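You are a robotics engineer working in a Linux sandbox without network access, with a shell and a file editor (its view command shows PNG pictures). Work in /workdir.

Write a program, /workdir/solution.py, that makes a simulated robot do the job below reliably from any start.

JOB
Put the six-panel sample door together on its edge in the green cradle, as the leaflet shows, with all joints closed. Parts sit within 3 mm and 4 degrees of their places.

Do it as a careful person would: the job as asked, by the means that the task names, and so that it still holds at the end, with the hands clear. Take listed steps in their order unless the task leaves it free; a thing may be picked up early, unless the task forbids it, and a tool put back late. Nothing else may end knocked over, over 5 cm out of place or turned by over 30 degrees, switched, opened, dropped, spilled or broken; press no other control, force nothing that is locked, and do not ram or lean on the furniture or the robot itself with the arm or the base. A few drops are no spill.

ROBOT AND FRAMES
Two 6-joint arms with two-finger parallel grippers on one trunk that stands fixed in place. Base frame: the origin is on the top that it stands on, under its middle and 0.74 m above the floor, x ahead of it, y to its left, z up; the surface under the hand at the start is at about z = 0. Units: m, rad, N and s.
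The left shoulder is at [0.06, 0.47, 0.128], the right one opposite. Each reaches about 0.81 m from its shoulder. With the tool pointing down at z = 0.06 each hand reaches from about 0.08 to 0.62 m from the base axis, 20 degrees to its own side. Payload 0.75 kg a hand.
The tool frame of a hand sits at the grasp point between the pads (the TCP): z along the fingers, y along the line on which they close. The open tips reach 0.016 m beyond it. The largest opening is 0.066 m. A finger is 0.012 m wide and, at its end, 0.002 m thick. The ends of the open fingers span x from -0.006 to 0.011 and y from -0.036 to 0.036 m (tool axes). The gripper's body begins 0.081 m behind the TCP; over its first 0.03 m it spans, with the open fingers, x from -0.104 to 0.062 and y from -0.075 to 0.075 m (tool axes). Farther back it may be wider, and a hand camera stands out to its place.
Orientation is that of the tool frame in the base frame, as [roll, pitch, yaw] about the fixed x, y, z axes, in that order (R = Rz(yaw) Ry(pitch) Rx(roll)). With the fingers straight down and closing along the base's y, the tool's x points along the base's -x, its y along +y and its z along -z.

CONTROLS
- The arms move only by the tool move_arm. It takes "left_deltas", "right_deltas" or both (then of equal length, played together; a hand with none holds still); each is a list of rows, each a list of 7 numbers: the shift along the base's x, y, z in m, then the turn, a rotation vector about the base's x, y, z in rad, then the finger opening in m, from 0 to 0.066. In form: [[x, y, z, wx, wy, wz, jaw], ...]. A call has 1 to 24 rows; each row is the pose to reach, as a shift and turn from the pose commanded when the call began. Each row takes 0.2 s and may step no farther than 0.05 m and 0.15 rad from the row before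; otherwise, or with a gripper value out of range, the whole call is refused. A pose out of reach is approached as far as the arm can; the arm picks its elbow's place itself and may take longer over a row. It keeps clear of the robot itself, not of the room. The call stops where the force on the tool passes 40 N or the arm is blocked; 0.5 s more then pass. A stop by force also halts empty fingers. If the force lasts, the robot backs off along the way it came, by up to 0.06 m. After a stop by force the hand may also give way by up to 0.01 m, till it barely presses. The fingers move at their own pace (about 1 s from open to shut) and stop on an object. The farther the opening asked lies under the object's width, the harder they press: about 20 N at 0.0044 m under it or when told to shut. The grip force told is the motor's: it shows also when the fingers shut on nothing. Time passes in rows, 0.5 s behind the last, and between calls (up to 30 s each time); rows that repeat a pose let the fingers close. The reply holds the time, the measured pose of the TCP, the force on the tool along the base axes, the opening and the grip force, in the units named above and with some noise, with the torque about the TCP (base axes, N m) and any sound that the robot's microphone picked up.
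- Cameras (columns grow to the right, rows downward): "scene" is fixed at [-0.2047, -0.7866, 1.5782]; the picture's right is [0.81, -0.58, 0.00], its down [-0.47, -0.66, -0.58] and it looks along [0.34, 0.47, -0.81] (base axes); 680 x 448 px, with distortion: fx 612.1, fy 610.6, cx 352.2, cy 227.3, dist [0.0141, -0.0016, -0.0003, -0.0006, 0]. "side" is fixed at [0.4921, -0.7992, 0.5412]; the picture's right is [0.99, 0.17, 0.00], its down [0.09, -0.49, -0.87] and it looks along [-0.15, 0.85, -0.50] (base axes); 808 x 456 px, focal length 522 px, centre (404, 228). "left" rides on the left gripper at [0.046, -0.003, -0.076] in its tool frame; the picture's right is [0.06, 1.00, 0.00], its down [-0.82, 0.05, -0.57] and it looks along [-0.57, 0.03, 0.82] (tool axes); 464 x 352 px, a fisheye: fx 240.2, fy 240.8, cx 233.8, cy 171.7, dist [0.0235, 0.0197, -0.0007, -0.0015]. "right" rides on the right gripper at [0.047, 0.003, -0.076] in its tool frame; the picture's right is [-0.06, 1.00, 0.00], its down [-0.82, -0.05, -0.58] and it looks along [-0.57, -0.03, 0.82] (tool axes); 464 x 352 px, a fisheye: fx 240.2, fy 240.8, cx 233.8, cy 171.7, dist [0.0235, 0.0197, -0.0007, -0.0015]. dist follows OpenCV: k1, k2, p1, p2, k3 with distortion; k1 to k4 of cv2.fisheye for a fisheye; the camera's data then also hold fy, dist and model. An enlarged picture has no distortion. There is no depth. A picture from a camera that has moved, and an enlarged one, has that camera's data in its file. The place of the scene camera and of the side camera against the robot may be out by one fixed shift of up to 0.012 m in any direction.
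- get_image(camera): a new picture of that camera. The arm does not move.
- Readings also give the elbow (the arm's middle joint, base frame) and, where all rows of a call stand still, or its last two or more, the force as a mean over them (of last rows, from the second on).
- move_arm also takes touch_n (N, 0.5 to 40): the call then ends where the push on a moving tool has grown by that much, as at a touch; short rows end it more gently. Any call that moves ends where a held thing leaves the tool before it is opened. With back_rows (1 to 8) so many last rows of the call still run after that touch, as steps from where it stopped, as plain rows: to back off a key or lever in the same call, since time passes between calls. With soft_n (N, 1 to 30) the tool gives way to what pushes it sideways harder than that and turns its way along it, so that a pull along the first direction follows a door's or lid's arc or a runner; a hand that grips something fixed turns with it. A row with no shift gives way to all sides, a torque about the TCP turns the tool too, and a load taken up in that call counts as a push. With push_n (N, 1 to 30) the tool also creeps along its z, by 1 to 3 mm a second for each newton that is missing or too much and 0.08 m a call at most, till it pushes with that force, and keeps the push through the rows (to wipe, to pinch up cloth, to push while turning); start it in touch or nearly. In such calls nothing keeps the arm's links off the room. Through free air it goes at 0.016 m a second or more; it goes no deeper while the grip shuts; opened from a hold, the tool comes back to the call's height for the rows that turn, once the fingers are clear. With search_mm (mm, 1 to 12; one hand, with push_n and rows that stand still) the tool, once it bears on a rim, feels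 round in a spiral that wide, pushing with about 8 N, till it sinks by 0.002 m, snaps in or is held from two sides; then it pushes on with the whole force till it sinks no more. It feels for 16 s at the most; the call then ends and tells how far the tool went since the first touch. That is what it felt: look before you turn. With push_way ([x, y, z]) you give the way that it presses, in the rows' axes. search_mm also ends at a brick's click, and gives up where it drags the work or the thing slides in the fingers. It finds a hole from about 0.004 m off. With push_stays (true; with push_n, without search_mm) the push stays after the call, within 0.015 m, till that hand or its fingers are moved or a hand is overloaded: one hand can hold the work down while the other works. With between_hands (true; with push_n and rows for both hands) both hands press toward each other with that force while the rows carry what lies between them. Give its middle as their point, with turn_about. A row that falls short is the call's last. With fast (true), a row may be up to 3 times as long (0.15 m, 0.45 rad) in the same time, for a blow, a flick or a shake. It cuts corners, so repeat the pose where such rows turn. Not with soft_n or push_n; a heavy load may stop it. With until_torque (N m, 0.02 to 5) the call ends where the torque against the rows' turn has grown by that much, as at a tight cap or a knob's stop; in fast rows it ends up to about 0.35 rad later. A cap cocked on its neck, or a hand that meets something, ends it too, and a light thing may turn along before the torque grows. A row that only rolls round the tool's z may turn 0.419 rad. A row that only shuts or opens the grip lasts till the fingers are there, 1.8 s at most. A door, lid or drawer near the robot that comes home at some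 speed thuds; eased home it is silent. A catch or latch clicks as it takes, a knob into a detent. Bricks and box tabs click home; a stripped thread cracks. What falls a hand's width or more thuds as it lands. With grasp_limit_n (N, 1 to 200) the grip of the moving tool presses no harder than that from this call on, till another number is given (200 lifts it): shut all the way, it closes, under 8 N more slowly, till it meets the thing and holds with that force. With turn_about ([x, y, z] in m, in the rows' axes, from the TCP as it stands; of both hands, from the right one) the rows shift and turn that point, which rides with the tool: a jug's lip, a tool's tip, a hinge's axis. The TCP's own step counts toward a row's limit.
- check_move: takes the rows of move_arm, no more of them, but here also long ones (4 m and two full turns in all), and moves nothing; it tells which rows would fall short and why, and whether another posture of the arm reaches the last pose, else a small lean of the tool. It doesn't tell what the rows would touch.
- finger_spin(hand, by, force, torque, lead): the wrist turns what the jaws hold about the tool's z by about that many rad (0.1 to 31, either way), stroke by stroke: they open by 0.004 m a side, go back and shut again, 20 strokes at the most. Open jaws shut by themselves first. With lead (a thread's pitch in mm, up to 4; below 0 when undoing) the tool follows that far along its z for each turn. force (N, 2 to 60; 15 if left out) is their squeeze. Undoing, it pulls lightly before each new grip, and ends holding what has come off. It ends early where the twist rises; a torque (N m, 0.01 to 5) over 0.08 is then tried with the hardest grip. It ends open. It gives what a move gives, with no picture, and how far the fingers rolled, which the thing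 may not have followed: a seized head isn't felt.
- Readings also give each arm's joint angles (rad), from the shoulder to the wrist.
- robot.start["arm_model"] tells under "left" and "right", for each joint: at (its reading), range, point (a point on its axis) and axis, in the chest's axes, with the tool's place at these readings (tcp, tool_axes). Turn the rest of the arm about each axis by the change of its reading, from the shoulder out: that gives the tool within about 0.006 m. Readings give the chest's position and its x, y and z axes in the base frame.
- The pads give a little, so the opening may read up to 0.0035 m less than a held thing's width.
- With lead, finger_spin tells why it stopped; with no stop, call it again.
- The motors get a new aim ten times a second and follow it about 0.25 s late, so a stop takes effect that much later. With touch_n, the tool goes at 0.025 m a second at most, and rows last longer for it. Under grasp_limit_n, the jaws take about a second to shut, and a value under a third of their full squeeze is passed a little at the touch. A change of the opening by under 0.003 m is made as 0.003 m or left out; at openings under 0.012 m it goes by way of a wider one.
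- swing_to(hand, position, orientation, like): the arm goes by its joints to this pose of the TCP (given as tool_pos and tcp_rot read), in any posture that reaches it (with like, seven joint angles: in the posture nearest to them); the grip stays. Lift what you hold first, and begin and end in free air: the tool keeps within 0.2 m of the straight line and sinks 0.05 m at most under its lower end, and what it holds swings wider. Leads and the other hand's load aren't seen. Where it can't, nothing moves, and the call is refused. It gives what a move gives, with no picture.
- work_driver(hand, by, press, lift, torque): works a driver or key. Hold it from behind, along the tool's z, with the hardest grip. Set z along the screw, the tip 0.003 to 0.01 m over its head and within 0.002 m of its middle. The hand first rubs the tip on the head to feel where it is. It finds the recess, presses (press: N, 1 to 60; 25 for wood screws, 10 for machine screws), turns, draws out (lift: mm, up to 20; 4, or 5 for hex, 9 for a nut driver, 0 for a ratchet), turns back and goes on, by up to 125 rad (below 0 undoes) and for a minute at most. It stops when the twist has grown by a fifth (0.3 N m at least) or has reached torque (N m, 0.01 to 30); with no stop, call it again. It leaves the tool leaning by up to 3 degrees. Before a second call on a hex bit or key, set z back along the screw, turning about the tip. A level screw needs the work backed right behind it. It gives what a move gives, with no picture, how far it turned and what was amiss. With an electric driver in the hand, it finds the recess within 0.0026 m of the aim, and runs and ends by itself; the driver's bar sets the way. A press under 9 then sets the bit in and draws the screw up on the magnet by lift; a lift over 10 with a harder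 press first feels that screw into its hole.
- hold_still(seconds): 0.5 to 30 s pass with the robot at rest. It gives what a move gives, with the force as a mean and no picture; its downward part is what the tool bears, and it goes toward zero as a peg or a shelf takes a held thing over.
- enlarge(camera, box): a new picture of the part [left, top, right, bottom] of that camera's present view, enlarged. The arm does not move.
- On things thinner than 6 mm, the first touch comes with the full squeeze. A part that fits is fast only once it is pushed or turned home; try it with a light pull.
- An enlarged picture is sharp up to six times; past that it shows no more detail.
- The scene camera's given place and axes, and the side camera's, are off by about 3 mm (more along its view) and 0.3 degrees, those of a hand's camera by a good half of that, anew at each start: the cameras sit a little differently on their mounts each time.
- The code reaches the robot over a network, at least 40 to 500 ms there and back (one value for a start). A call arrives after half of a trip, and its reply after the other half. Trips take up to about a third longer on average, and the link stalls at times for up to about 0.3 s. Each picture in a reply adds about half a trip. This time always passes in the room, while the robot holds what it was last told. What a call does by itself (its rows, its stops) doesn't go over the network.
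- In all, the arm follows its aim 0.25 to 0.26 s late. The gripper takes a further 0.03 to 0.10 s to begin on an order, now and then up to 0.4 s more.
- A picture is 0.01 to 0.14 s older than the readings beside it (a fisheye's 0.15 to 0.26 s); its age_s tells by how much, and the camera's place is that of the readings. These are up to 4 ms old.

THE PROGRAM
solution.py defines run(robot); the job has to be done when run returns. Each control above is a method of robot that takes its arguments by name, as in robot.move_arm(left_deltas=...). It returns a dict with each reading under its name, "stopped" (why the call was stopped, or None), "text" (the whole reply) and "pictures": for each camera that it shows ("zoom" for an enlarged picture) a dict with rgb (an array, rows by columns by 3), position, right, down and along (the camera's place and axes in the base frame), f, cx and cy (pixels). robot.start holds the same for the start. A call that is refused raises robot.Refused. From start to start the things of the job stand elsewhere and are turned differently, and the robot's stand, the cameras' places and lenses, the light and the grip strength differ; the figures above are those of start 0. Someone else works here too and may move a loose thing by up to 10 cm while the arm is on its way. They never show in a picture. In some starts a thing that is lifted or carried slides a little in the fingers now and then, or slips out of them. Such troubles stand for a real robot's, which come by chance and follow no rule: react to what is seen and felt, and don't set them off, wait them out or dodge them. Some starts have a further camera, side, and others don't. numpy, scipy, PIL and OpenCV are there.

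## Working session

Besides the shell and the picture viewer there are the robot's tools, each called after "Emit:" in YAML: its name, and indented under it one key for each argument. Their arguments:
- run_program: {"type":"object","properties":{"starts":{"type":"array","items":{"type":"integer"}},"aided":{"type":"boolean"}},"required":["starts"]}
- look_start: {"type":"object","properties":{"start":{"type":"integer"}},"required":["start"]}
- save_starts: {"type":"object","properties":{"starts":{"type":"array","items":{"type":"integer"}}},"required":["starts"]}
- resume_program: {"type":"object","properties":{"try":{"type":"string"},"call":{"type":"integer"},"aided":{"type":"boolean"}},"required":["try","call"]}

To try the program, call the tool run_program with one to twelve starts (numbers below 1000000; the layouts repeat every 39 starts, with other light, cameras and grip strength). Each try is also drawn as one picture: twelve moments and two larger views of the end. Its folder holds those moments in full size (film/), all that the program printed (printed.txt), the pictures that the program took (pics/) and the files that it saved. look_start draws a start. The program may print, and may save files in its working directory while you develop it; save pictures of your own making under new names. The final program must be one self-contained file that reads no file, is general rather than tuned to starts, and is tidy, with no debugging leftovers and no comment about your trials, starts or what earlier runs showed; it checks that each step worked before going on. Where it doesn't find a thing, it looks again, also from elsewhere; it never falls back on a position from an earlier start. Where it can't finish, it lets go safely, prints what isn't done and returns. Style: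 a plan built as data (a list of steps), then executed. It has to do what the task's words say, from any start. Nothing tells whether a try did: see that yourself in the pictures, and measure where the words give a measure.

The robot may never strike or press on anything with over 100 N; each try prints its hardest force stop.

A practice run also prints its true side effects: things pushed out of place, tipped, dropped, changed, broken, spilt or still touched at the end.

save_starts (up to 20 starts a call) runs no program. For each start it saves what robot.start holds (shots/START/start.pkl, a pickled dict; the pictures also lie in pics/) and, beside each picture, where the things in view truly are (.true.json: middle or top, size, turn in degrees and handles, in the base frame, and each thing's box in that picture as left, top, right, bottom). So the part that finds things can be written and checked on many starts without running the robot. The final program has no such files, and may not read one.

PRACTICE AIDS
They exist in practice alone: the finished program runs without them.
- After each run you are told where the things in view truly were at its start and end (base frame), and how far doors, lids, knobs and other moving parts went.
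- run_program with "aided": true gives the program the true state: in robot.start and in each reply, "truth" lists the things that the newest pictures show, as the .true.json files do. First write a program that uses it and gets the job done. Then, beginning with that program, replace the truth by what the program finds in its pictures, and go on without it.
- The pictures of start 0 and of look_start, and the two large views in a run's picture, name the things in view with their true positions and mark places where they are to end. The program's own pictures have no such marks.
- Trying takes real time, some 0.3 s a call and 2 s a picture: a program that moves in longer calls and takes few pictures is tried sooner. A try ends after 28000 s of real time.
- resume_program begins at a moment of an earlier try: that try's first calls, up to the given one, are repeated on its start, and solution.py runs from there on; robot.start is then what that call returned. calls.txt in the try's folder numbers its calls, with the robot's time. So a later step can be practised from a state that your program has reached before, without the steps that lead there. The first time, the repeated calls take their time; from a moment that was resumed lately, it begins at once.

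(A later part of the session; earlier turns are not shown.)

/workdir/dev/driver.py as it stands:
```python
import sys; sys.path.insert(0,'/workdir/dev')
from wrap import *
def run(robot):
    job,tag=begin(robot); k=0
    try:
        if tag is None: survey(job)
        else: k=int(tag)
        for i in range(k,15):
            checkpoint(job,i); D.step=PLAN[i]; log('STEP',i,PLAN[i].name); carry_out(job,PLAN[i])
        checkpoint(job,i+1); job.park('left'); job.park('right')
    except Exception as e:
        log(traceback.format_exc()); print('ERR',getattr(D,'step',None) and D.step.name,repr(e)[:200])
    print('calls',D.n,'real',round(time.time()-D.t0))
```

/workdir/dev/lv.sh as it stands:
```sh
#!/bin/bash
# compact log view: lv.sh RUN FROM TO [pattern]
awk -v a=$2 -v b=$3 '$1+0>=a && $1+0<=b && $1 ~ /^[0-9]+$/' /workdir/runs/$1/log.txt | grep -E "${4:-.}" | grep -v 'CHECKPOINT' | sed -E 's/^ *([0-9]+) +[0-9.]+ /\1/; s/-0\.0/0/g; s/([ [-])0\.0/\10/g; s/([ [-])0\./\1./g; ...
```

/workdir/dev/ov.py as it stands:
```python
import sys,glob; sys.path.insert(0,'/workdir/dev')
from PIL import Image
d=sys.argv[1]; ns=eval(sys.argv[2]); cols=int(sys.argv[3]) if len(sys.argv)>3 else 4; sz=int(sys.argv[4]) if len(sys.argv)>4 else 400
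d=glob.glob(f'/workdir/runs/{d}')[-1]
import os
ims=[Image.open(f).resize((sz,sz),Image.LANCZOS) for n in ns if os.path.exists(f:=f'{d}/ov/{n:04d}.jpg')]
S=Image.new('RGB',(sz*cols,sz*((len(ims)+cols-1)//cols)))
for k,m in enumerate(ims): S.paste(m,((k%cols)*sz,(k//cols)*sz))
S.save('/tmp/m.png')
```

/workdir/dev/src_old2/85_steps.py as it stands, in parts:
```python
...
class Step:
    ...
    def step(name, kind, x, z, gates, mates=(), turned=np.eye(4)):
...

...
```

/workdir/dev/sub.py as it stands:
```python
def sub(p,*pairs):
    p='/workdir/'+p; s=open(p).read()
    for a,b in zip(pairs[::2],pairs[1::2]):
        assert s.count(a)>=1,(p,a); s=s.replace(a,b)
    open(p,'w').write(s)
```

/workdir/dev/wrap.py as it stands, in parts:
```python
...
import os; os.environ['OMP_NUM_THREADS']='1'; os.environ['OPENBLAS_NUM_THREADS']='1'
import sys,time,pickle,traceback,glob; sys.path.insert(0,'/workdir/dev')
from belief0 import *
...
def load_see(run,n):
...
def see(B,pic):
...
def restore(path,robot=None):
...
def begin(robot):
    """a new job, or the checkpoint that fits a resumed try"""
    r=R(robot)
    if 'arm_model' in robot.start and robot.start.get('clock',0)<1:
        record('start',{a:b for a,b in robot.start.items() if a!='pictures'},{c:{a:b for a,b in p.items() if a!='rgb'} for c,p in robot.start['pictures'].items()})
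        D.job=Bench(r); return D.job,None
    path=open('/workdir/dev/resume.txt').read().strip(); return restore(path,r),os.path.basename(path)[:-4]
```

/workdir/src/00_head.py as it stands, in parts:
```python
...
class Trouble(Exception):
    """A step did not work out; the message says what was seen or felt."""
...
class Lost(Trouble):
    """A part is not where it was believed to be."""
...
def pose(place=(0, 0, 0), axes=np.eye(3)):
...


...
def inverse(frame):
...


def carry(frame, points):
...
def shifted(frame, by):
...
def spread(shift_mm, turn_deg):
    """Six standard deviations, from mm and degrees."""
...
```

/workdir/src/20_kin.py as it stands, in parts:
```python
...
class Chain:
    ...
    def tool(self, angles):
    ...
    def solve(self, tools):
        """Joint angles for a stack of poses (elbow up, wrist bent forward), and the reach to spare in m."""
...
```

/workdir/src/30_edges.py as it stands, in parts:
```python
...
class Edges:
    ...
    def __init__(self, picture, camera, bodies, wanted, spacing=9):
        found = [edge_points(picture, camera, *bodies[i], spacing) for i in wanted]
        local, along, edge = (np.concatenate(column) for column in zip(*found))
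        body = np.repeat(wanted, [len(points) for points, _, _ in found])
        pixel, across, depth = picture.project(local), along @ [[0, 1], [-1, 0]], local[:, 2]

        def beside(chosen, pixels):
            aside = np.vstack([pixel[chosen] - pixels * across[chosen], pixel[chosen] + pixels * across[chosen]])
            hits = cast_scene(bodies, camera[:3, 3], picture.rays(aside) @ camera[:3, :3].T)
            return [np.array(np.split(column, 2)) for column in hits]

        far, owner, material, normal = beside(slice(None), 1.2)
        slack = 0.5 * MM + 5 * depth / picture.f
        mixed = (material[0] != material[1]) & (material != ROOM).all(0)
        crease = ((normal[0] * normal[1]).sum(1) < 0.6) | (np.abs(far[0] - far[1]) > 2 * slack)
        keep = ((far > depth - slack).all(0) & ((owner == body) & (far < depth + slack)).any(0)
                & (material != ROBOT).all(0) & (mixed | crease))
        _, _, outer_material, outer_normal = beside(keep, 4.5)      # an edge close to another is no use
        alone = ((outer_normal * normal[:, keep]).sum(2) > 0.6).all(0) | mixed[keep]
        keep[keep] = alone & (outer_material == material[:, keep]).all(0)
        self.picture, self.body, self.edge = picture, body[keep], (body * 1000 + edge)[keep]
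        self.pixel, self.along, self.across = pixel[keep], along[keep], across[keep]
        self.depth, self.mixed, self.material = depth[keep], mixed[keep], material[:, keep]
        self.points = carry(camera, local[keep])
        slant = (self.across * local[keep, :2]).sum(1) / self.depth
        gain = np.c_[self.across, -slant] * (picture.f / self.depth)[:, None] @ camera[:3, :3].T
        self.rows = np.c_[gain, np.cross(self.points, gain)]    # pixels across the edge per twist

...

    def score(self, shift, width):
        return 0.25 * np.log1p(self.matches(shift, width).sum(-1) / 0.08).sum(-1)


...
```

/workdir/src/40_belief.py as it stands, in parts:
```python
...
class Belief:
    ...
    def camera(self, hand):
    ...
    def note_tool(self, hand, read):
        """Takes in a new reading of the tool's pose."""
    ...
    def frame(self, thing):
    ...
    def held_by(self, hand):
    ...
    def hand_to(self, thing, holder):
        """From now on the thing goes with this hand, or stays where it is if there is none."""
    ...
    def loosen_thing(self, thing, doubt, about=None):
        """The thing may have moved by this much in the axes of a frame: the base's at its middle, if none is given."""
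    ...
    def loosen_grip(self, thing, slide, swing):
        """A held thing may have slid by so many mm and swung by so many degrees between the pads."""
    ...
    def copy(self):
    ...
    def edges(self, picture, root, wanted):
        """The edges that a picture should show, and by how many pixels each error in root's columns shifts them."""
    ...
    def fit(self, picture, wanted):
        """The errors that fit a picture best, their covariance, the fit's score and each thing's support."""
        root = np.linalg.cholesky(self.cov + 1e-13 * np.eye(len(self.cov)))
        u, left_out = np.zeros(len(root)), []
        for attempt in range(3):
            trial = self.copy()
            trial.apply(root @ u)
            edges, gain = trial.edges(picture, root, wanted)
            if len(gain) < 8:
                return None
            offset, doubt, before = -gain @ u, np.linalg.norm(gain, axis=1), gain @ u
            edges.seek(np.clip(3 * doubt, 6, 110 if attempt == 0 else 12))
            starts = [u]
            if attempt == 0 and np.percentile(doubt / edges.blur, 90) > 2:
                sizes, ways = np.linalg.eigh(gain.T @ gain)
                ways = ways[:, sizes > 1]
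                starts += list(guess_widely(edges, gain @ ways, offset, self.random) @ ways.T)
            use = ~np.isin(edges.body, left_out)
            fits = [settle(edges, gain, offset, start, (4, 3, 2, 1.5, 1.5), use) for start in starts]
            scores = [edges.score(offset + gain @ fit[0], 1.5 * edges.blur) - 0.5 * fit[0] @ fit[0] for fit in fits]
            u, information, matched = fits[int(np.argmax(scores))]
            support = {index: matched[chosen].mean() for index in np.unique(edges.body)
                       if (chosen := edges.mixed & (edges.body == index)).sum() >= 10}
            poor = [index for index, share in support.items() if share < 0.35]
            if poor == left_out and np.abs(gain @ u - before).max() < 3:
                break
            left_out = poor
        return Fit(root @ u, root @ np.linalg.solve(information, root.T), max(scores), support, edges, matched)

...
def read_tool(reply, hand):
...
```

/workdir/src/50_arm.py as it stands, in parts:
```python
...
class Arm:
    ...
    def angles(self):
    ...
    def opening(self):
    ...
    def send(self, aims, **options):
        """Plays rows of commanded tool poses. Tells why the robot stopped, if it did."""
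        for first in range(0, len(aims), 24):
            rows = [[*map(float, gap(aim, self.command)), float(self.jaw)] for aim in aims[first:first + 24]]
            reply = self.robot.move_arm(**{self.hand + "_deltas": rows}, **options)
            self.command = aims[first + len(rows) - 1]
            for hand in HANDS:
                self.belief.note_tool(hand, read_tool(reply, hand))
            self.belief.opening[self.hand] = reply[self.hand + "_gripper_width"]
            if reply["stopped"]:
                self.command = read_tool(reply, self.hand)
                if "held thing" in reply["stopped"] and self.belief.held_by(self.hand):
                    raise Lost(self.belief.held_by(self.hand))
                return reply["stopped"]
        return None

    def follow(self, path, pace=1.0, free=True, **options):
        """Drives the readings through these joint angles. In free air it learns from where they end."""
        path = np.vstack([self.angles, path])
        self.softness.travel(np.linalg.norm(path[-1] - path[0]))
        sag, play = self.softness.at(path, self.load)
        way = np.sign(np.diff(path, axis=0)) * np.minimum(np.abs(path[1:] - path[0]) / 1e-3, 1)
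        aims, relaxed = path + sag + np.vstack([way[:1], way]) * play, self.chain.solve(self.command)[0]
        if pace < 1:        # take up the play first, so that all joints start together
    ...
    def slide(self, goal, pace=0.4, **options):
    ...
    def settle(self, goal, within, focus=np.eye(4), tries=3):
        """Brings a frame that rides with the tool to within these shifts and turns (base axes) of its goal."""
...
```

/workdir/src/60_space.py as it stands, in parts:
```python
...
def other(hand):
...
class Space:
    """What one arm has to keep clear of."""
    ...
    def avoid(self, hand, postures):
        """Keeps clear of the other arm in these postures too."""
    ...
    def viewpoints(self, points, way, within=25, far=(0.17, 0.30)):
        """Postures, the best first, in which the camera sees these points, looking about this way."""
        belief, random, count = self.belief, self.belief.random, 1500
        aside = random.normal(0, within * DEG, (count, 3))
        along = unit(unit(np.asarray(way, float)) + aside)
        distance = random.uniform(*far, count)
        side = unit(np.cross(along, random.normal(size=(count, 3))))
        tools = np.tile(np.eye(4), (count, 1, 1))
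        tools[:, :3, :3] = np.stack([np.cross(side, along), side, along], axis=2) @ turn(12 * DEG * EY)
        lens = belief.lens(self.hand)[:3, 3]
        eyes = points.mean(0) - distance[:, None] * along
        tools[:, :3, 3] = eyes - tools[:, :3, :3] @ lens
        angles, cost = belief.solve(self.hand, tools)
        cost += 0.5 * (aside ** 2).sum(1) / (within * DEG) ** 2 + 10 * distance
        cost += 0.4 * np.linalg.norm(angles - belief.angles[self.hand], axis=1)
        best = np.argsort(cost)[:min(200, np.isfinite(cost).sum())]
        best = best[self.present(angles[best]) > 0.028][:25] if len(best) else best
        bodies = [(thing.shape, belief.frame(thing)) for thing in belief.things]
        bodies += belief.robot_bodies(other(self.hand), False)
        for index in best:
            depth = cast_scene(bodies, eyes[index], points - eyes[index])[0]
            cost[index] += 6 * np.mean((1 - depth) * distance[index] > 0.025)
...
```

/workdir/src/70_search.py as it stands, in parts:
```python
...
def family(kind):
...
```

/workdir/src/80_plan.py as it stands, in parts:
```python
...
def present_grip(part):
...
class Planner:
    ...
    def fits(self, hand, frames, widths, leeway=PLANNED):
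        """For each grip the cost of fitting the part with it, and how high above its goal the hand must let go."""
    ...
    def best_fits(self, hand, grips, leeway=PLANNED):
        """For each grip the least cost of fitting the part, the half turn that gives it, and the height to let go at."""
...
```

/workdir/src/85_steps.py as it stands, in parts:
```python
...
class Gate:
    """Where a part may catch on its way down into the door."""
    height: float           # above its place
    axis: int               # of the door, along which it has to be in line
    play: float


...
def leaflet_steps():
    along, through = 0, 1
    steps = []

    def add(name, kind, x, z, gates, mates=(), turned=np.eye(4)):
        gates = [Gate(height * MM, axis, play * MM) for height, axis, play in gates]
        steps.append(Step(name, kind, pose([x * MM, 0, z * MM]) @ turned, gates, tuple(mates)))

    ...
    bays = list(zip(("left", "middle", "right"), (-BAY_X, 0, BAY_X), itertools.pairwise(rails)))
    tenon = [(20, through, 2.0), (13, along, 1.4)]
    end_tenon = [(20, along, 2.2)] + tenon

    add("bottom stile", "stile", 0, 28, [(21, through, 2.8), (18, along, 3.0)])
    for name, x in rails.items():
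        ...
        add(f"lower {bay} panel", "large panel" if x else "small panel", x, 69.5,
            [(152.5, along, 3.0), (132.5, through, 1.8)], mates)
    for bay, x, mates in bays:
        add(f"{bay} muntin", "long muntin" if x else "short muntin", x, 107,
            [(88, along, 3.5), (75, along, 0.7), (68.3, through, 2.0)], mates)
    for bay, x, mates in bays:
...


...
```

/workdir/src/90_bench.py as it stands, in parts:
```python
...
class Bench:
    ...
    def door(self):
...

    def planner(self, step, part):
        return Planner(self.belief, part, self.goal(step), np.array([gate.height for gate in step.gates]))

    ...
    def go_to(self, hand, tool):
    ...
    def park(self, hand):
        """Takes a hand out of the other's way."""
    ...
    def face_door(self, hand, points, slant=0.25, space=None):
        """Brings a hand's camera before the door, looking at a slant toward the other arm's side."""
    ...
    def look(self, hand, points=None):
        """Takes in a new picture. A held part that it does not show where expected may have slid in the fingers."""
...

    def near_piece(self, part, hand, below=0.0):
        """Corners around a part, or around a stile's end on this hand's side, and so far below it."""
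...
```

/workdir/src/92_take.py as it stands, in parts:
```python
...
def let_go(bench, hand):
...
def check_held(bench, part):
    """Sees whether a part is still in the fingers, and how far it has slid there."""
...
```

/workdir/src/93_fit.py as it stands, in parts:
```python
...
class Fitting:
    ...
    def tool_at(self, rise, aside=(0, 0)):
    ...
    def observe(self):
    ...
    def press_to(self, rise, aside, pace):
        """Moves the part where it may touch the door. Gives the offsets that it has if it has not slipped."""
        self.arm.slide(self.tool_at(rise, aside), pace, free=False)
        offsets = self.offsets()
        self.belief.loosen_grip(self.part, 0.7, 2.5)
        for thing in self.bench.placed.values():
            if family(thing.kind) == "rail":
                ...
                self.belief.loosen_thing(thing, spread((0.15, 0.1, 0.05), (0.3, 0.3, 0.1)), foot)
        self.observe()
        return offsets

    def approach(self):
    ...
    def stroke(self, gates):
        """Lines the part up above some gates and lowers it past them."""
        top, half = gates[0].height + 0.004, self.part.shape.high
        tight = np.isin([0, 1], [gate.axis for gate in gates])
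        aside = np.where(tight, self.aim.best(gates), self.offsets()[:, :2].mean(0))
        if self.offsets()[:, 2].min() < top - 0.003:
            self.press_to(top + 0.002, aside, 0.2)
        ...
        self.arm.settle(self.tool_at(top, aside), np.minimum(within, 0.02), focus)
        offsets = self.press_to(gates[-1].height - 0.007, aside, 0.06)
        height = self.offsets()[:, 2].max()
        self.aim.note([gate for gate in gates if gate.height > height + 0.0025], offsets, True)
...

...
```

```bash
cd /workdir; cat > /tmp/e.py <<'EOF'
import sys; sys.path.insert(0,'/workdir/dev')
from sub import sub
sub('src/30_edges.py',
'''        self.points = carry(camera, local[keep])
''','''        self.all_wood = np.isin(self.material, (OAK, WALNUT)).all(0)
        self.points = carry(camera, local[keep])
''',
'''    def score(self, shift, width):''','''    def support(self, matched):
        """For each body in good view, the share of its outline that was found. Shaded oak can pass for walnut."""
        weight = self.mixed * np.where(self.all_wood, np.maximum(matched, 0.2), 1)
        total, found = np.bincount(self.body, weight), np.bincount(self.body, weight * matched)
        return {index: found[index] / total[index] for index in np.flatnonzero(total >= 10)}

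    def score(self, shift, width):''')
sub('src/40_belief.py',
'''            support = {index: matched[chosen].mean() for index in np.unique(edges.body)
                       if (chosen := edges.mixed & (edges.body == index)).sum() >= 10}
''','''            support = edges.support(matched)
''')
sub('src/85_steps.py','(13, along, 1.4)','(13, along, 2.0)','through, 1.8)','through, 1.4)','(75, along, 0.7)','(75, along, 0.6)')
sub('src/93_fit.py',
'''        """Moves the part where it may touch the door. Gives the offsets that it has if it has not slipped."""
        self.arm.slide(self.tool_at(rise, aside), pace, free=False)
        offsets = self.offsets()
''','''        """Moves the part where it may touch the door, and sees what has come of it."""
        self.arm.slide(self.tool_at(rise, aside), pace, free=False)
''',
'''        self.observe()
        return offsets
''','''        self.observe()
''',
'''        offsets = self.press_to(gates[-1].height - 0.007, aside, 0.06)
''','''        offsets = self.offsets()
        self.press_to(gates[-1].height - 0.0065, aside, 0.06)
''',
'''gates[0].height + 0.004, self.part.shape.high''','''gates[0].height + 0.003, self.part.shape.high''',
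'''< top - 0.003:''','''< top - 0.002:''')
EOF
python /tmp/e.py; cat > dev/t_sup.py <<'EOF'
import sys; sys.path.insert(0,'/workdir/dev')
from wrap import *
for run,n in (('021_start13',587),('021_start0',292),('021_start3',718)):
    b,p=load_see(run,n); print({t.kind:round(v,2) for t,v in b.see(p).items()})
EOF
python dev/t_sup.py; echo /workdir/runs/021_start13/ck/11.pkl > dev/resume.txt; cp dev/driver.py solution.py
```

```text
{'rest': np.float64(0.92), 'small panel': np.float64(0.93), 'large panel': np.float64(0.85)}
{'cradle': np.float64(0.92), 'leaflet': np.float64(0.73), 'rest': np.float64(0.94), 'small panel': np.float64(0.84), 'large panel': np.float64(0.74), 'end rail': np.float64(0.94), 'middle rail': np.float64(0.95)}
{'rest': np.float64(0.94), 'small panel': np.float64(0.9), 'large panel': np.float64(0.71)}
```

```bash
cd /workdir; python - <<'EOF'
import sys; sys.path.insert(0,'/workdir/dev')
from sub import sub
sub('dev/wrap.py',"""    path=open('/workdir/dev/resume.txt').read().strip(); return restore(path,r),os.path.basename(path)[:-4]""",
"""    def miss(p):
        b=restore(p).belief; return sum(np.linalg.norm(b.chain[h].tool(b.angles[h])-read_tool(robot.start,h)) for h in HANDS)
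    path=min(open('/workdir/dev/resume.txt').read().split(),key=miss); return restore(path,r),os.path.basename(path)[:-4]""")
EOF
ls /workdir/runs/021_start*/ck/{5,11}.pkl > dev/resume.txt; cat dev/resume.txt
```

```text
/workdir/runs/021_start0/ck/5.pkl
/workdir/runs/021_start13/ck/11.pkl
/workdir/runs/021_start13/ck/5.pkl
/workdir/runs/021_start3/ck/11.pkl
/workdir/runs/021_start3/ck/5.pkl
```

Emit:
resume_program:
  try: "021_start13"
  call: 583

```text
start 13: the program ran to its end; ended at 1322 s after 157 calls; force stops 0; side effects: door panel is still touched; picture: runs/022_start13/film.png
truly, at the start (base frame, m): door stile middle [0.239, 0.024, 0.01], turned -93.0 degrees; door stile middle [0.318, 0.046, 0.01], turned -86.0 degrees; end rail middle [0.332, 0.288, 0.01], turned -85.0 degrees; middle rail middle [0.247, 0.427, 0.01], turned -93.0 degrees; middle rail middle [0.316, 0.364, 0.01], turned -84.0 degrees; end rail middle [0.273, 0.495, 0.01], turned -99.0 degrees; long muntin middle [0.641, 0.465, 0.012], turned 80.0 degrees; short muntin middle [0.585, 0.35, 0.012], turned -47.0 degrees; long muntin middle [0.481, 0.382, 0.012], turned 106.0 degrees; large door panel middle [0.3, -0.296, 0.042], turned -56.0 degrees; small door panel middle [0.22, -0.35, 0.042], turned -56.0 degrees; large door panel middle [0.26, -0.323, 0.042], turned -56.0 degrees; large door panel middle [0.58, -0.304, 0.042], turned -74.0 degrees; small door panel middle [0.626, -0.291, 0.042], turned -74.0 degrees; large door panel middle [0.534, -0.317, 0.042], turned -74.0 degrees; panel rest middle [0.26, -0.323, 0.01], turned -56.0 degrees
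truly, at the end (base frame, m): door stile middle [0.239, 0.024, 0.01], turned -93.0 degrees; door stile middle [0.403, 0.019, 0.028], turned -90.0 degrees; end rail middle [0.403, 0.201, 0.107], turned -90.0 degrees; middle rail middle [0.403, -0.025, 0.107], turned -90.0 degrees; middle rail middle [0.403, 0.063, 0.107], turned -90.0 degrees; end rail middle [0.403, -0.163, 0.107], turned 90.0 degrees; long muntin middle [0.403, -0.093, 0.107], turned 90.0 degrees; short muntin middle [0.403, 0.019, 0.107], turned -90.0 degrees; long muntin middle [0.403, 0.131, 0.107], turned 90.0 degrees; large door panel middle [0.403, -0.094, 0.069], turned 90.0 degrees; small door panel middle [0.403, 0.018, 0.069], turned -90.0 degrees; large door panel middle [0.403, 0.132, 0.069], turned -90.0 degrees; large door panel middle [0.4, 0.132, 0.252], turned -90.0 degrees; small door panel middle [0.625, -0.291, 0.042], turned -74.0 degrees; large door panel middle [0.533, -0.317, 0.042], turned -74.0 degrees; door leaflet middle [0.619, 0.033, 0.133], turned -83.0 degrees
ERR upper left panel Trouble('the upper left panel does not go in')
calls 740 real 1091
```

```bash
cd /workdir; W=140 dev/lv.sh 022_start13 583 660 'pick|stroke|push|let_go|!!|->|see.*off' | grep -v settle | head -60
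```

```text
583pick large panel cost 7.3 right w14 at [-18 0 5] z[00 00 -1.00] meet [273 49 191] next w14 at [18 0 -4] z[-.34 00 .94]
585 jaw r 66 -> 65.8 F .1
588 jaw r 26 -> 25.8 F 0
592 push r lag [0 0 1.2 0 0 -.1] F [-.9 -.5 -.4] 
594 jaw r 0 -> 13.0 F 33.3
595 push r lag [.3 -.1 -.5 -.1 .1 0] F [-.7 .4 -.5] 
599 jaw l 66 -> 65.8 F 0
602 jaw l 26 -> 25.8 F 0
606 push l lag [.3 -.5 .7 -.2 0 -.1] F [-.4 -.3 -.7] 
608 jaw l 0 -> 13.0 F 33.1
608 let_go right
609 jaw r 25 -> 24.9 F .1
610 push r lag [1.4 1.8 -.3 .4 -.2 .2] F [.1 .2 -.5] 
615 see l *largep:9 dT [.9 .1] slip [-4.3 -.2 -.9 -.7 -3.2 -.5] off [3.4 -.2 111.7 .7 -3.1 .8]
618 see r leafle:5 *largep:9 dT [.9 .3] slip [-.1 0 .9 0 2.6 .2] off [4.4 .2 111.0 .8 -.4 .7]
619 see l *largep:9 dT [.3 .1] slip [-.3 0 -.4 -.3 .2 -.2] off [4.6 .2 111.1 1.0 -.2 .9]
621 see r leafle:4 *largep:9 dT [.2 .1] slip [0 0 .1 .1 -.1 .1] off [1.2 1.2 87.0 .1 .2 .1]
622 see l *largep:9 dT [.3 0] slip [-.1 0 -.2 -.2 0 0] off [1.2 1.4 86.9 .2 .2 .1]
622stroke [78] aim [0 -4.0]
625push l lag [1.6 -1.1 1.7 -.2 -.3 .2] F [1.5 -.5 .1] off [1.0 3.3 73.0 .4 -.2 .2]
626see r *largep:9 dT [.2 0] slip [.1 0 .3 .1 0 .1] off [1.3 3.1 72.6 .3 -.3 .1]
627see l *largep:9 dT [.6 .3] slip [-.4 .1 -.1 -.4 -.1 .1] off [1.2 2.8 72.6 .4 -.3 .1]
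627stroked [1.4 2.9 72.3 1.4 3.1 72.9]
627stroke [58] aim [-4.0 0]
630push l lag [2.8 -.8 6.2 -.7 -.9 .4] F [.8 -1.2 3.3] off [2.3 3.2 57.7 .9 -.7 .4]
631see r *largep:9 dT [.1 0] slip [-.1 0 0 .1 0 0] off [2.4 2.8 57.8 .9 -.8 .4]
632see l *largep:9 dT [.6 .2] slip [.6 .1 .2 -.1 0 -.2] off [2.2 3.6 57.4 1.0 -.8 .7]
632stroked [2.6 3.5 56.6 2.6 4.8 58.2]
632stroke [58] aim [-4.0 .4]
633push l lag [.5 .6 -.9 .3 0 .2] F [-.1 1.1 .7] off [1.9 1.0 61.6 0 .3 .2]
634see r *largep:9 dT [.2 0] slip [-.3 0 -.1 .1 0 .1] off [2.3 .9 61.8 0 .3 0]
635see l *largep:9 dT [.7 .2] slip [.6 -.1 .1 0 0 0] off [2.1 1.6 61.6 .1 .3 .1]
637push l lag [2.3 -1.1 6.1 -.7 -.6 .2] F [.9 -.4 3.3] off [3.8 2.9 57.5 .6 -.7 .2]
638see r *largep:9 dT [.1 0] slip [0 -.1 -.2 .1 .1 -.1] off [3.3 2.6 57.6 .4 -.6 .2]
639see l *largep:9 dT [.2 .2] slip [-.1 .2 .1 -.2 0 0] off [3.1 3.0 57.4 .4 -.7 .3]
639stroked [3.5 3.0 56.8 3.4 3.6 58.1]
639stroke [58] aim [-4.0 1.4]
640push l lag [-.2 .5 -.6 .1 .2 -.3] F [-.4 .9 -.4] off [2.9 1.0 61.9 -.1 .1 -.3]
641see r *largep:9 dT [.5 .2] slip [-.6 0 -.3 0 -.1 .2] off [4.1 1.5 62.5 -.1 0 -.5]
642see l *largep:9 dT [.8 .1] slip [.4 -.1 .2 0 0 0] off [3.6 2.5 62.1 -.2 -.1 -.4]
645push l lag [.8 -.6 6.6 -.7 -.8 .2] F [-.8 1.1 2.2] off [4.1 2.4 58.1 .8 -.7 .2]
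646see r *largep:9 dT [.1 .1] slip [0 0 .1 0 .1 -.1] off [4.3 1.3 58.0 .8 -.7 .3]
647see l *largep:9 dT [.6 .1] slip [0 -.1 -.2 .1 0 .2] off [4.1 1.7 57.8 .8 -.7 .1]
647stroked [4.5 2.0 57.1 4.5 2.2 58.5]
647stroke [58] aim [-4.0 -1.6]
648push l lag [1.6 .6 1.1 0 0 0] F [.1 .4 -.1] off [3.8 -.1 63.7 0 0 0]
649see r *largep:9 dT [.4 0] slip [-.4 0 -.1 0 -.2 0] off [4.5 .3 64.0 .1 -.2 0]
650see l *largep:9 dT [.7 .2] slip [.3 .1 .1 0 0 -.1] off [3.9 1.3 63.6 -.1 -.2 0]
654push l lag [3.0 .6 3.5 -.5 -.3 .6] F [.5 1.9 3.1] off [3.9 1.5 54.8 .3 -.5 .6]
655see r *largep:9 dT [.1 .1] slip [0 -.1 -.2 0 -2.6 -.3] off [3.5 .8 56.0 .2 -3.1 .8]
656see l *largep:9 dT [.4 .1] slip [.3 .2 0 -.2 0 0] off [3.6 .8 55.9 .4 -3.1 1.0]
656stroked [5.4 0 52.8 5.3 2.0 59.1]
656stroke [58] aim [-4.0 0]
657push l lag [-.2 .7 .1 .1 .2 0] F [-.5 .8 -.1] off [4.4 -.5 62.7 -.2 0 0]
658see r *largep:9 dT [.4 .1] slip [-.4 0 0 0 -.1 .1] off [5.3 .2 63.0 -.1 -.1 -.2]
659see l *largep:9 dT [1.3 .4] slip [-.1 -.1 -.1 .2 0 -.2] off [5.0 1.4 62.4 .1 -.1 0]
```

```bash
cd /workdir; W=140 dev/lv.sh 022_start13 660 760 'stroke' | head -30; python dev/ov.py 022_start13 "[621,622,631,632,655,656]" 3 600
```

```text
664stroked [6.0 1.4 57.5 6.0 2.4 59.0]
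664stroke [58] aim [-4.0 2.4]
671stroked [6.9 3.6 57.9 6.9 3.8 58.9]
671stroke [58] aim [-4.0 -2.6]
680stroked [8.3 -.2 59.2 8.2 .4 60.7]
680stroke [58] aim [-4.0 .6]
686stroked [10.5 .1 53.4 10.2 .6 62.0]
686stroke [58] aim [-4.0 -1.8]
694stroked [11.8 .6 50.2 11.1 1.1 62.7]
694stroke [58] aim [-4.0 2.8]
702stroked [14.1 4.3 58.2 14.1 3.7 60.0]
702stroke [58] aim [-4.0 1.0]
711stroked [15.0 2.7 58.3 15.0 3.1 59.7]
711stroke [58] aim [-4.0 -2.4]
719stroked [15.8 1.3 58.7 15.8 1.0 61.2]
719stroke [58] aim [-4.0 -3.6]
723stroked [18.7 -.3 52.1 18.1 .9 63.5]
723stroke [58] aim [-4.0 3.4]
729stroked [20.0 4.5 55.7 19.9 4.1 61.6]
729stroke [58] aim [-4.0 .2]
737stroked [20.3 3.6 58.7 20.3 3.9 60.6]
```

View /tmp/m.png

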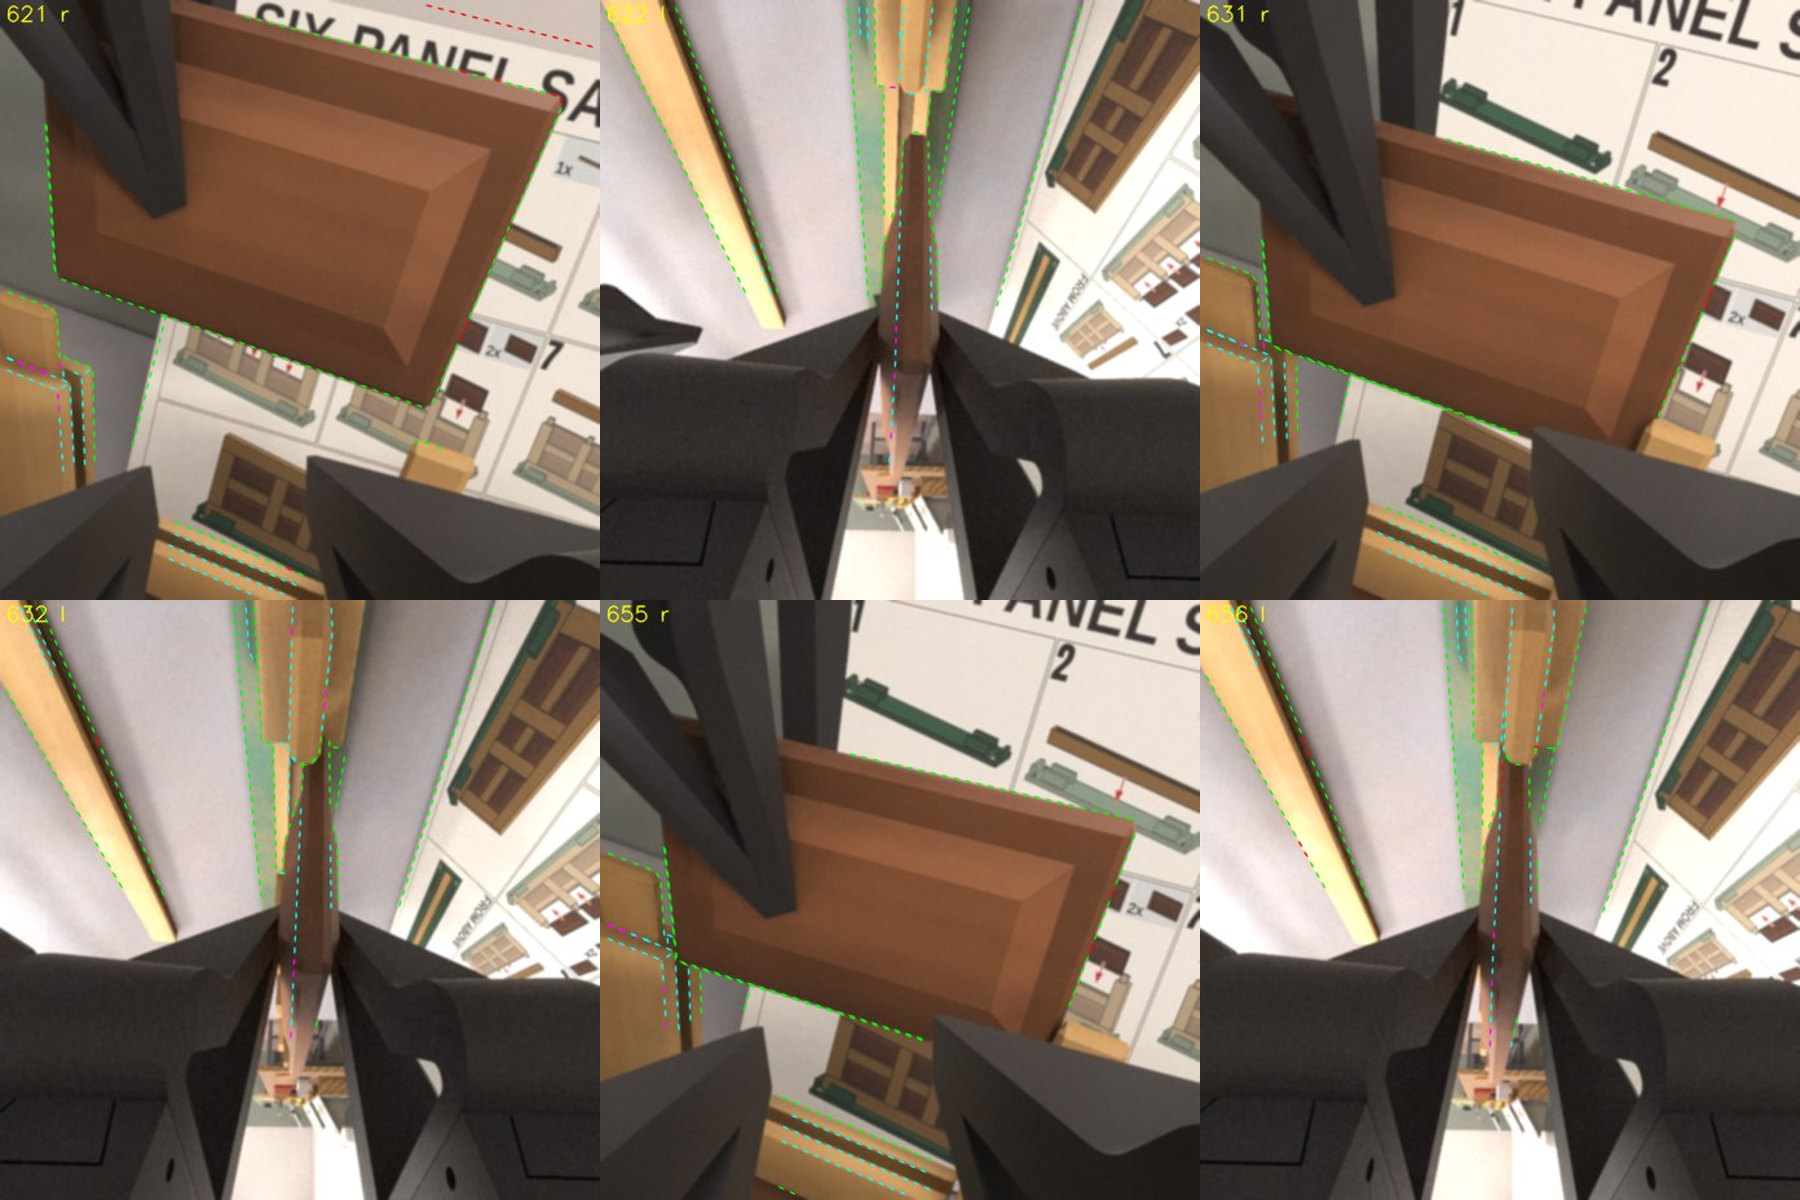

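```bash
cd /workdir; python dev/ov.py 022_start13 "[685,686,718,719,736,737]" 3 500
```

```text
(no output)
```

View /tmp/m.png

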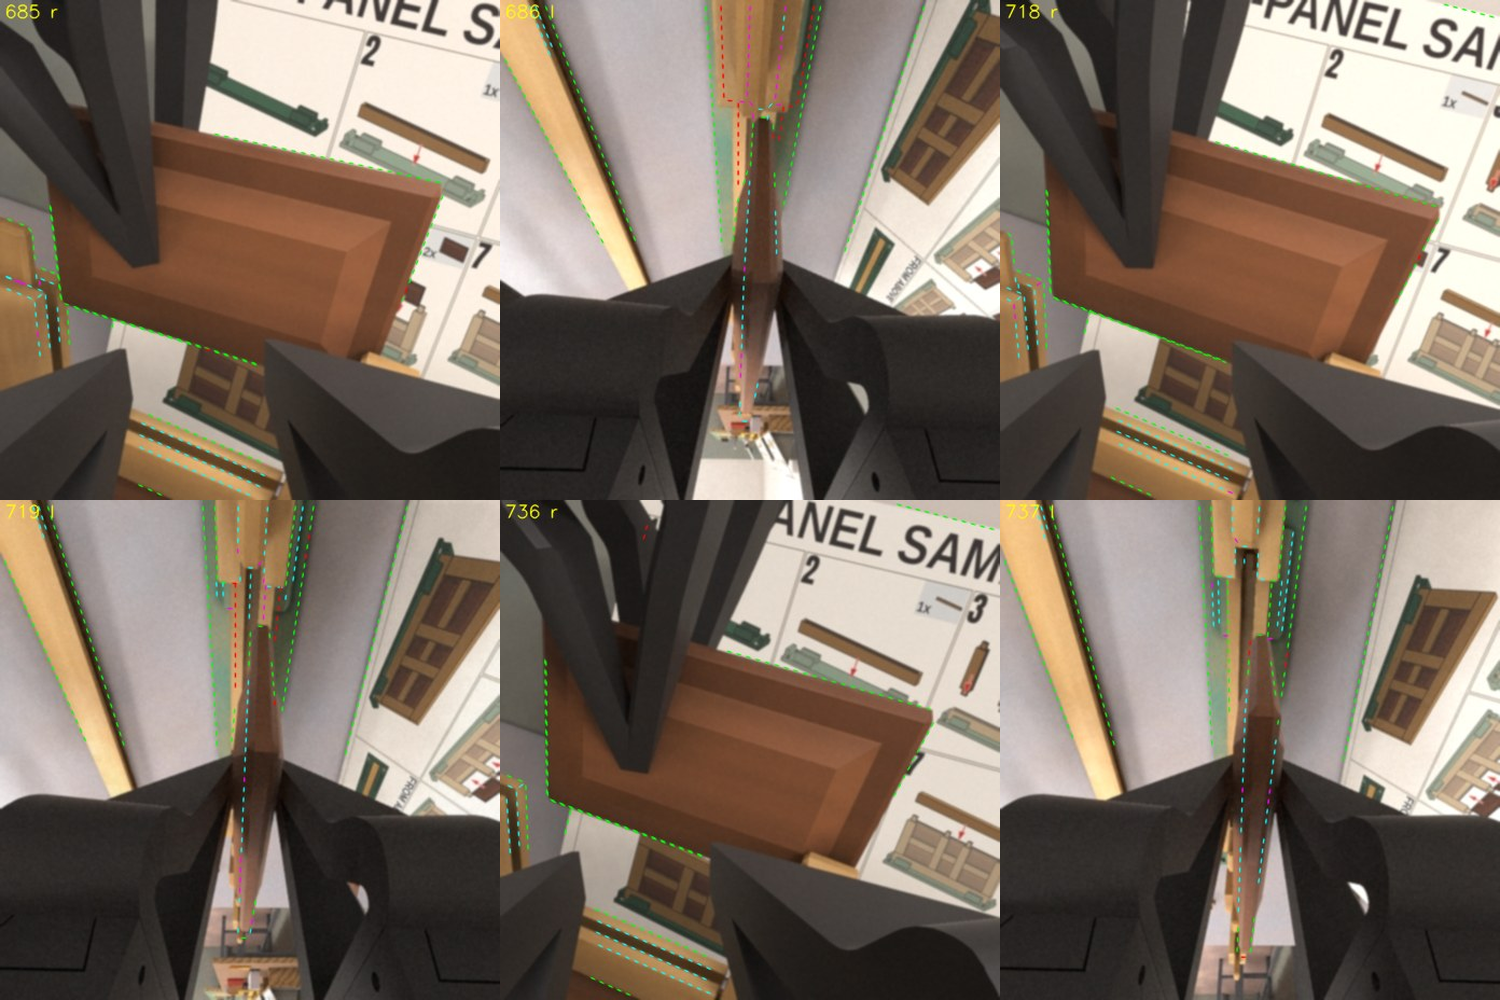

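```bash
cd /workdir; cat > /tmp/e.py <<'EOF'
import sys; sys.path.insert(0,'/workdir/dev')
from sub import sub
sub('src/50_arm.py',
'''                self.belief.note_tool(hand, read_tool(reply, hand))
            self.belief.opening[self.hand] = reply[self.hand + "_gripper_width"]
            if reply["stopped"]:
                self.command = read_tool(reply, self.hand)
                if "held thing" in reply["stopped"] and self.belief.held_by(self.hand):
                    raise Lost(self.belief.held_by(self.hand))
                return reply["stopped"]
        return None
''','''                self.belief.note_tool(hand, read_tool(reply, hand))
                self.belief.opening[hand] = reply[hand + "_gripper_width"]
            if reply["stopped"]:
                self.command = read_tool(reply, self.hand)
            self.check_loads(reply["stopped"] or "")
            if reply["stopped"]:
                return reply["stopped"]
        return None

    def check_loads(self, stopped):
        for part in self.belief.things:
            if part.holder and (self.belief.opening[part.holder] < 3 * MM
                                or part.holder == self.hand and "held thing" in stopped):
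                self.belief.hand_to(part, None)
                raise Lost(part)
''')
sub('src/60_space.py',
'''        cost += 0.4 * np.linalg.norm(angles - belief.angles[self.hand], axis=1)
''','''        cost += 0.4 * np.linalg.norm(angles - belief.angles[self.hand], axis=1)
        rays = (points - eyes[:, None]) @ tools[:, :3, :3]
        pitch = np.arctan2(-rays[..., 0], rays[..., 2]) / DEG      # between the picture's top and the fingertips
        cost += 0.5 * np.maximum(np.abs(pitch - 11) - 13, 0).mean(1)
''')
sub('src/85_steps.py',
'''    axis: int               # of the door, along which it has to be in line
    play: float
''','''    play: np.ndarray        # how far out of line it may be there, along the door and through it
''',
'''    along, through = 0, 1
''','',
'''[Gate(height * MM, axis, play * MM) for height, axis, play in gates]''','''[Gate(height * MM, np.array(play) * MM) for height, *play in gates]''',
'''    tenon = [(20, through, 2.0), (13, along, 2.0)]
    end_tenon = [(20, along, 2.2)] + tenon
''','''    tenon, end_tenon = [(20, 4, 2), (13, 2, 3)], [(20, 2.2, 2), (13, 2, 3)]
''',
'[(21, through, 2.8), (18, along, 3.0)]','[(21, 5, 2.8), (18, 3, 4)]',
'[(152.5, along, 3.0), (132.5, through, 1.4)]','[(152.5, 3, 2.5), (132.5, 2.5, 1.4)]',
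'[(88, along, 3.5), (75, along, 0.6), (68.3, through, 2.0)]','[(88, 3.5, 2.5), (75, 0.6, 3), (68.3, 2.5, 2)]',
'[(77.5, along, 3.0), (57.5, through, 1.4)]','[(77.5, 3, 2.5), (57.5, 2.5, 1.4)]')
EOF
python /tmp/e.py
cat > src/93_fit.py <<'EOF'


# ---------------------------------------------------------------- fitting parts

# How far a part that is down in its place may lie off it.
SEATED = {"stile": spread((0.3, 0.3, 0.25), (0.6, 0.06, 0.1)), "rail": spread((0.5, 0.8, 0.3), (0.7, 0.3, 1)),
          "muntin": spread((0.6, 0.8, 0.4), (2, 0.4, 0.6)), "panel": spread((1, 0.8, 0.8), (1, 0.6, 0.6))}


class Aim:
    """Learns from hits and misses by how much the pictures mislead along the door's x and y."""
    ERRORS = np.linspace(-4, 4, 41) * MM

    def __init__(self):
        odds = np.exp(-0.5 * (self.ERRORS / (0.9 * MM)) ** 2) + 0.02
        self.odds = np.outer(odds, odds)

    def chances(self, gates, axis, offsets, blur):
        """For each error along an axis, the chance of passing some gates with these seen offsets."""
        play = min(gate.play[axis] for gate in gates)
        return ndtr((play - np.abs(offsets[:, None] - self.ERRORS)) / blur)

    def best(self, gates):
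        x, y = (self.chances(gates, axis, self.ERRORS, 0.7 * MM) for axis in (0, 1))
        chances = x @ self.odds @ y.T
        return self.ERRORS[list(np.unravel_index(chances.argmax(), chances.shape))]

    def note(self, gate, offsets, passed):
        chances = np.outer(*(self.chances([gate], axis, offsets[:, axis], 0.5 * MM).min(0) for axis in (0, 1)))
        self.odds *= chances + 0.01 if passed else 1 - 0.8 * chances


class Fitting:
    """Lowers a held part into the door while the other hand's camera watches."""
    ABOVE = 0.03

    def __init__(self, bench, step, part):
        self.bench, self.belief, self.step, self.part = bench, bench.belief, step, part
        self.hand, self.watcher, self.arm = part.holder, other(part.holder), bench.arms[part.holder]
        self.turned = bench.planner(step, part).best_fits(self.hand, present_grip(part), AS_HELD)[1][0]
        self.axes, self.top = bench.door.frame[:3, :3], step.gates[0].height
        self.aim = Aim()

    def tool_at(self, rise, aside=(0, 0)):
        goal = shifted(self.bench.goal(self.step), self.axes @ [*aside, rise])
        return goal @ self.turned @ inverse(self.part.frame)

    def offsets(self):
        """How far both lower corners of the part are from their goals, in the door's axes."""
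        goal = self.bench.goal(self.step)
        corners = goal[:3, 3] + [[-1, 0, -1], [1, 0, -1]] * self.part.shape.high @ self.axes.T
        return (carry(self.belief.frame(self.part) @ inverse(goal @ self.turned), corners) - corners) @ self.axes

    def gates_ahead(self):
        height = self.offsets()[:, 2].max()
        return [gate for gate in self.step.gates if gate.height <= height + 2.5 * MM]

    def lowest(self):
        """How far down the hand can go with the part as it sits in the fingers now."""
        grip = present_grip(self.part)
        planner = self.bench.planner(self.step, self.part)
        return planner.fits(self.hand, self.turned @ grip.frame, grip.width, AS_HELD)[1][0]

    def joints(self):
        """Points around where the part meets the door, as far as the watcher can see that."""
        points = near_piece(self.part.kind, self.bench.goal(self.step), self.watcher, 0.012)
        points = points[np.argsort(points[:, 2])[:4]]
        return np.vstack([points + (self.top + 0.025) * EZ, points + (self.step.gates[-1].height + 0.002) * EZ])

    def observe(self):
        piece = near_piece(self.part.kind, self.belief.frame(self.part), self.watcher)
        self.bench.look(self.watcher, np.vstack([piece, self.joints()]))
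        self.bench.look(self.hand)

    def press_to(self, rise, aside, pace):
        """Moves the part where it may touch the door, and sees what has come of it."""
        self.arm.slide(self.tool_at(rise, aside), pace, free=False)
        self.belief.loosen_grip(self.part, 0.7, 2.5)
        for thing in self.bench.placed.values():
            if family(thing.kind) == "rail":
                foot = shifted(self.bench.door.frame @ thing.place, -SHOULDER * MM * EZ)
                self.belief.loosen_thing(thing, spread((0.15, 0.1, 0.05), (0.3, 0.3, 0.1)), foot)
        self.observe()

    def lift_clear(self, height):
        """Raises the part out of the door, whose rails then stand upright again."""
        self.arm.slide(shifted(self.arm.tool, max(self.top + height - self.offsets()[:, 2].min(), 0) * EZ), 0.2, free=False)
        self.belief.loosen_grip(self.part, 0.7, 2.5)
        self.bench.steady()

    def approach(self):
        bench = self.bench
        bench.park(self.watcher)
        bench.go_to(self.hand, self.tool_at(self.top + self.ABOVE))
        check_held(bench, self.part)
        tools = np.array([self.tool_at(rise) for rise in (self.top, min(self.lowest(), self.top))])
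        postures = self.belief.solve(self.hand, tools)[0]
        later = self.belief.copy()
        later.angles[self.hand] = postures[0]
        space = Space(later, self.watcher)
        space.avoid(self.hand, np.vstack([self.arm.angles, postures]))
        head_on = abs(self.belief.camera(self.hand)[:3, 2] @ self.axes[:, 1]) > 0.6
        bench.face_door(self.watcher, self.joints(), 1.1 if head_on else 0.25, space)
        self.belief.loosen_grip(self.part, 1.5, 2)
        self.observe()
        self.arm.slide(self.tool_at(self.top + 0.01))
        self.observe()

    def stroke(self, gates):
        """Lines the part up above some gates and lowers it past them. Tells whether it got through."""
        rise, half, aside = gates[0].height + 0.003, self.part.shape.high, self.aim.best(gates)
        if self.offsets()[:, 2].min() < rise - 0.002:
            self.press_to(rise + 0.002, aside, 0.2)
        within = np.clip(0.5 * np.min([gate.play for gate in gates], axis=0), 0.8 * MM, 1.2 * MM)
        within = np.r_[within[::-1], 2 * MM, np.minimum(1.1 * MM / half[[0, 2, 0]], 0.02)]
        focus = inverse(self.tool_at(0)) @ pose(self.bench.goal(self.step)[:3, 3] - half[2] * EZ)
        self.arm.settle(self.tool_at(rise, aside), within, focus)
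        offsets = self.offsets()
        self.press_to(gates[-1].height - 0.0065, aside, 0.06)
        ahead = [gate.height for gate in self.gates_ahead()]
        for gate in gates:
            self.aim.note(gate, offsets, gate.height not in ahead)
            if gate.height in ahead:
                return False
        return True

    def thread(self):
        """Works the part past all gates. After every second miss it starts anew, for it may be wedged."""
        misses = 0
        while ahead := self.gates_ahead():
            if misses == 8 or self.lowest() == np.inf:
                self.lift_clear(self.ABOVE)
                raise Trouble(f"the {self.step.name} does not go in")
            if not self.stroke([gate for gate in ahead if gate.height > ahead[0].height - 0.008]):
                misses += 1
                if misses % 2 == 0:
                    self.lift_clear(0.006)
                    self.observe()

    def run(self):
        self.approach()
        self.thread()
        aside = np.clip(self.offsets()[:, :2].mean(0), -MM, MM)
        self.press_to(min(self.lowest(), self.offsets()[:, 2].min()) or -0.004, aside, 0.15)
        self.belief.hand_to(self.part, None)
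        let_go(self.bench, self.hand)
        self.part.place = self.step.place @ self.turned
        self.bench.park(self.hand)


def is_seated(bench, part, watcher):
    """Looks whether a part is down in its place; from other spots too, if a picture leaves doubt."""
    def height(hand):
        support = bench.look(hand, near_piece(part.kind, part.frame, hand, 0.005)).get(part, 0)
        off = carry(bench.door.frame @ part.place @ inverse(part.frame), points := near_piece(part.kind, part.frame, hand))
        return np.abs(points - off)[:, 2].max() if support > 0.6 else np.inf

    bench.steady()
    bench.belief.put(part, bench.door, part.place, spread((0.7, 0.5, 1.5), (0.7, 1.2, 0.5)))
    for hand in [watcher, other(watcher)][:1 + (part.kind == "stile")]:
        for attempt in range(hand != watcher, 4):
            if attempt:
                bench.park(other(hand))
                bench.face_door(hand, near_piece(part.kind, part.frame, hand, 0.005))
            if height(hand) < 2 * MM:
                break
        else:
            return False
    bench.belief.tie(part, bench.door, part.place, SEATED[family(part.kind)])
    return True
EOF
python - <<'EOF'
import sys; sys.path.insert(0,'/workdir/dev')
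from sub import sub
s=open('/workdir/src/90_bench.py').read()
i=s.index('    def near_piece(')
s=s[:i].rstrip('\n')+'''


def near_piece(kind, frame, hand, around=0.0):
    """Corners around a part, or around a stile's end on a hand's side."""
    corners = SHAPES[kind].corners.copy()
    if kind == "stile":
        side = np.sign(frame[1, 0]) * (1 if hand == "left" else -1)
        corners[:, 0] = side * (0.145 + 0.055 * np.sign(corners[:, 0]))
    return np.maximum(carry(frame, corners + np.sign(corners - corners.mean(0)) * [around, 0, around]), [-9, -9, 0.015])
'''
open('/workdir/src/90_bench.py','w').write(s)
sub('src/90_bench.py','''    def planner(self, step, part):''','''    def steady(self):
        """Rails that nothing pushes on stand upright in their places."""
        for thing in self.placed.values():
            if family(thing.kind) == "rail":
                self.belief.put(thing, self.door, thing.place, SEATED["rail"])

    def planner(self, step, part):''')
EOF
```

```text
(no output)
```

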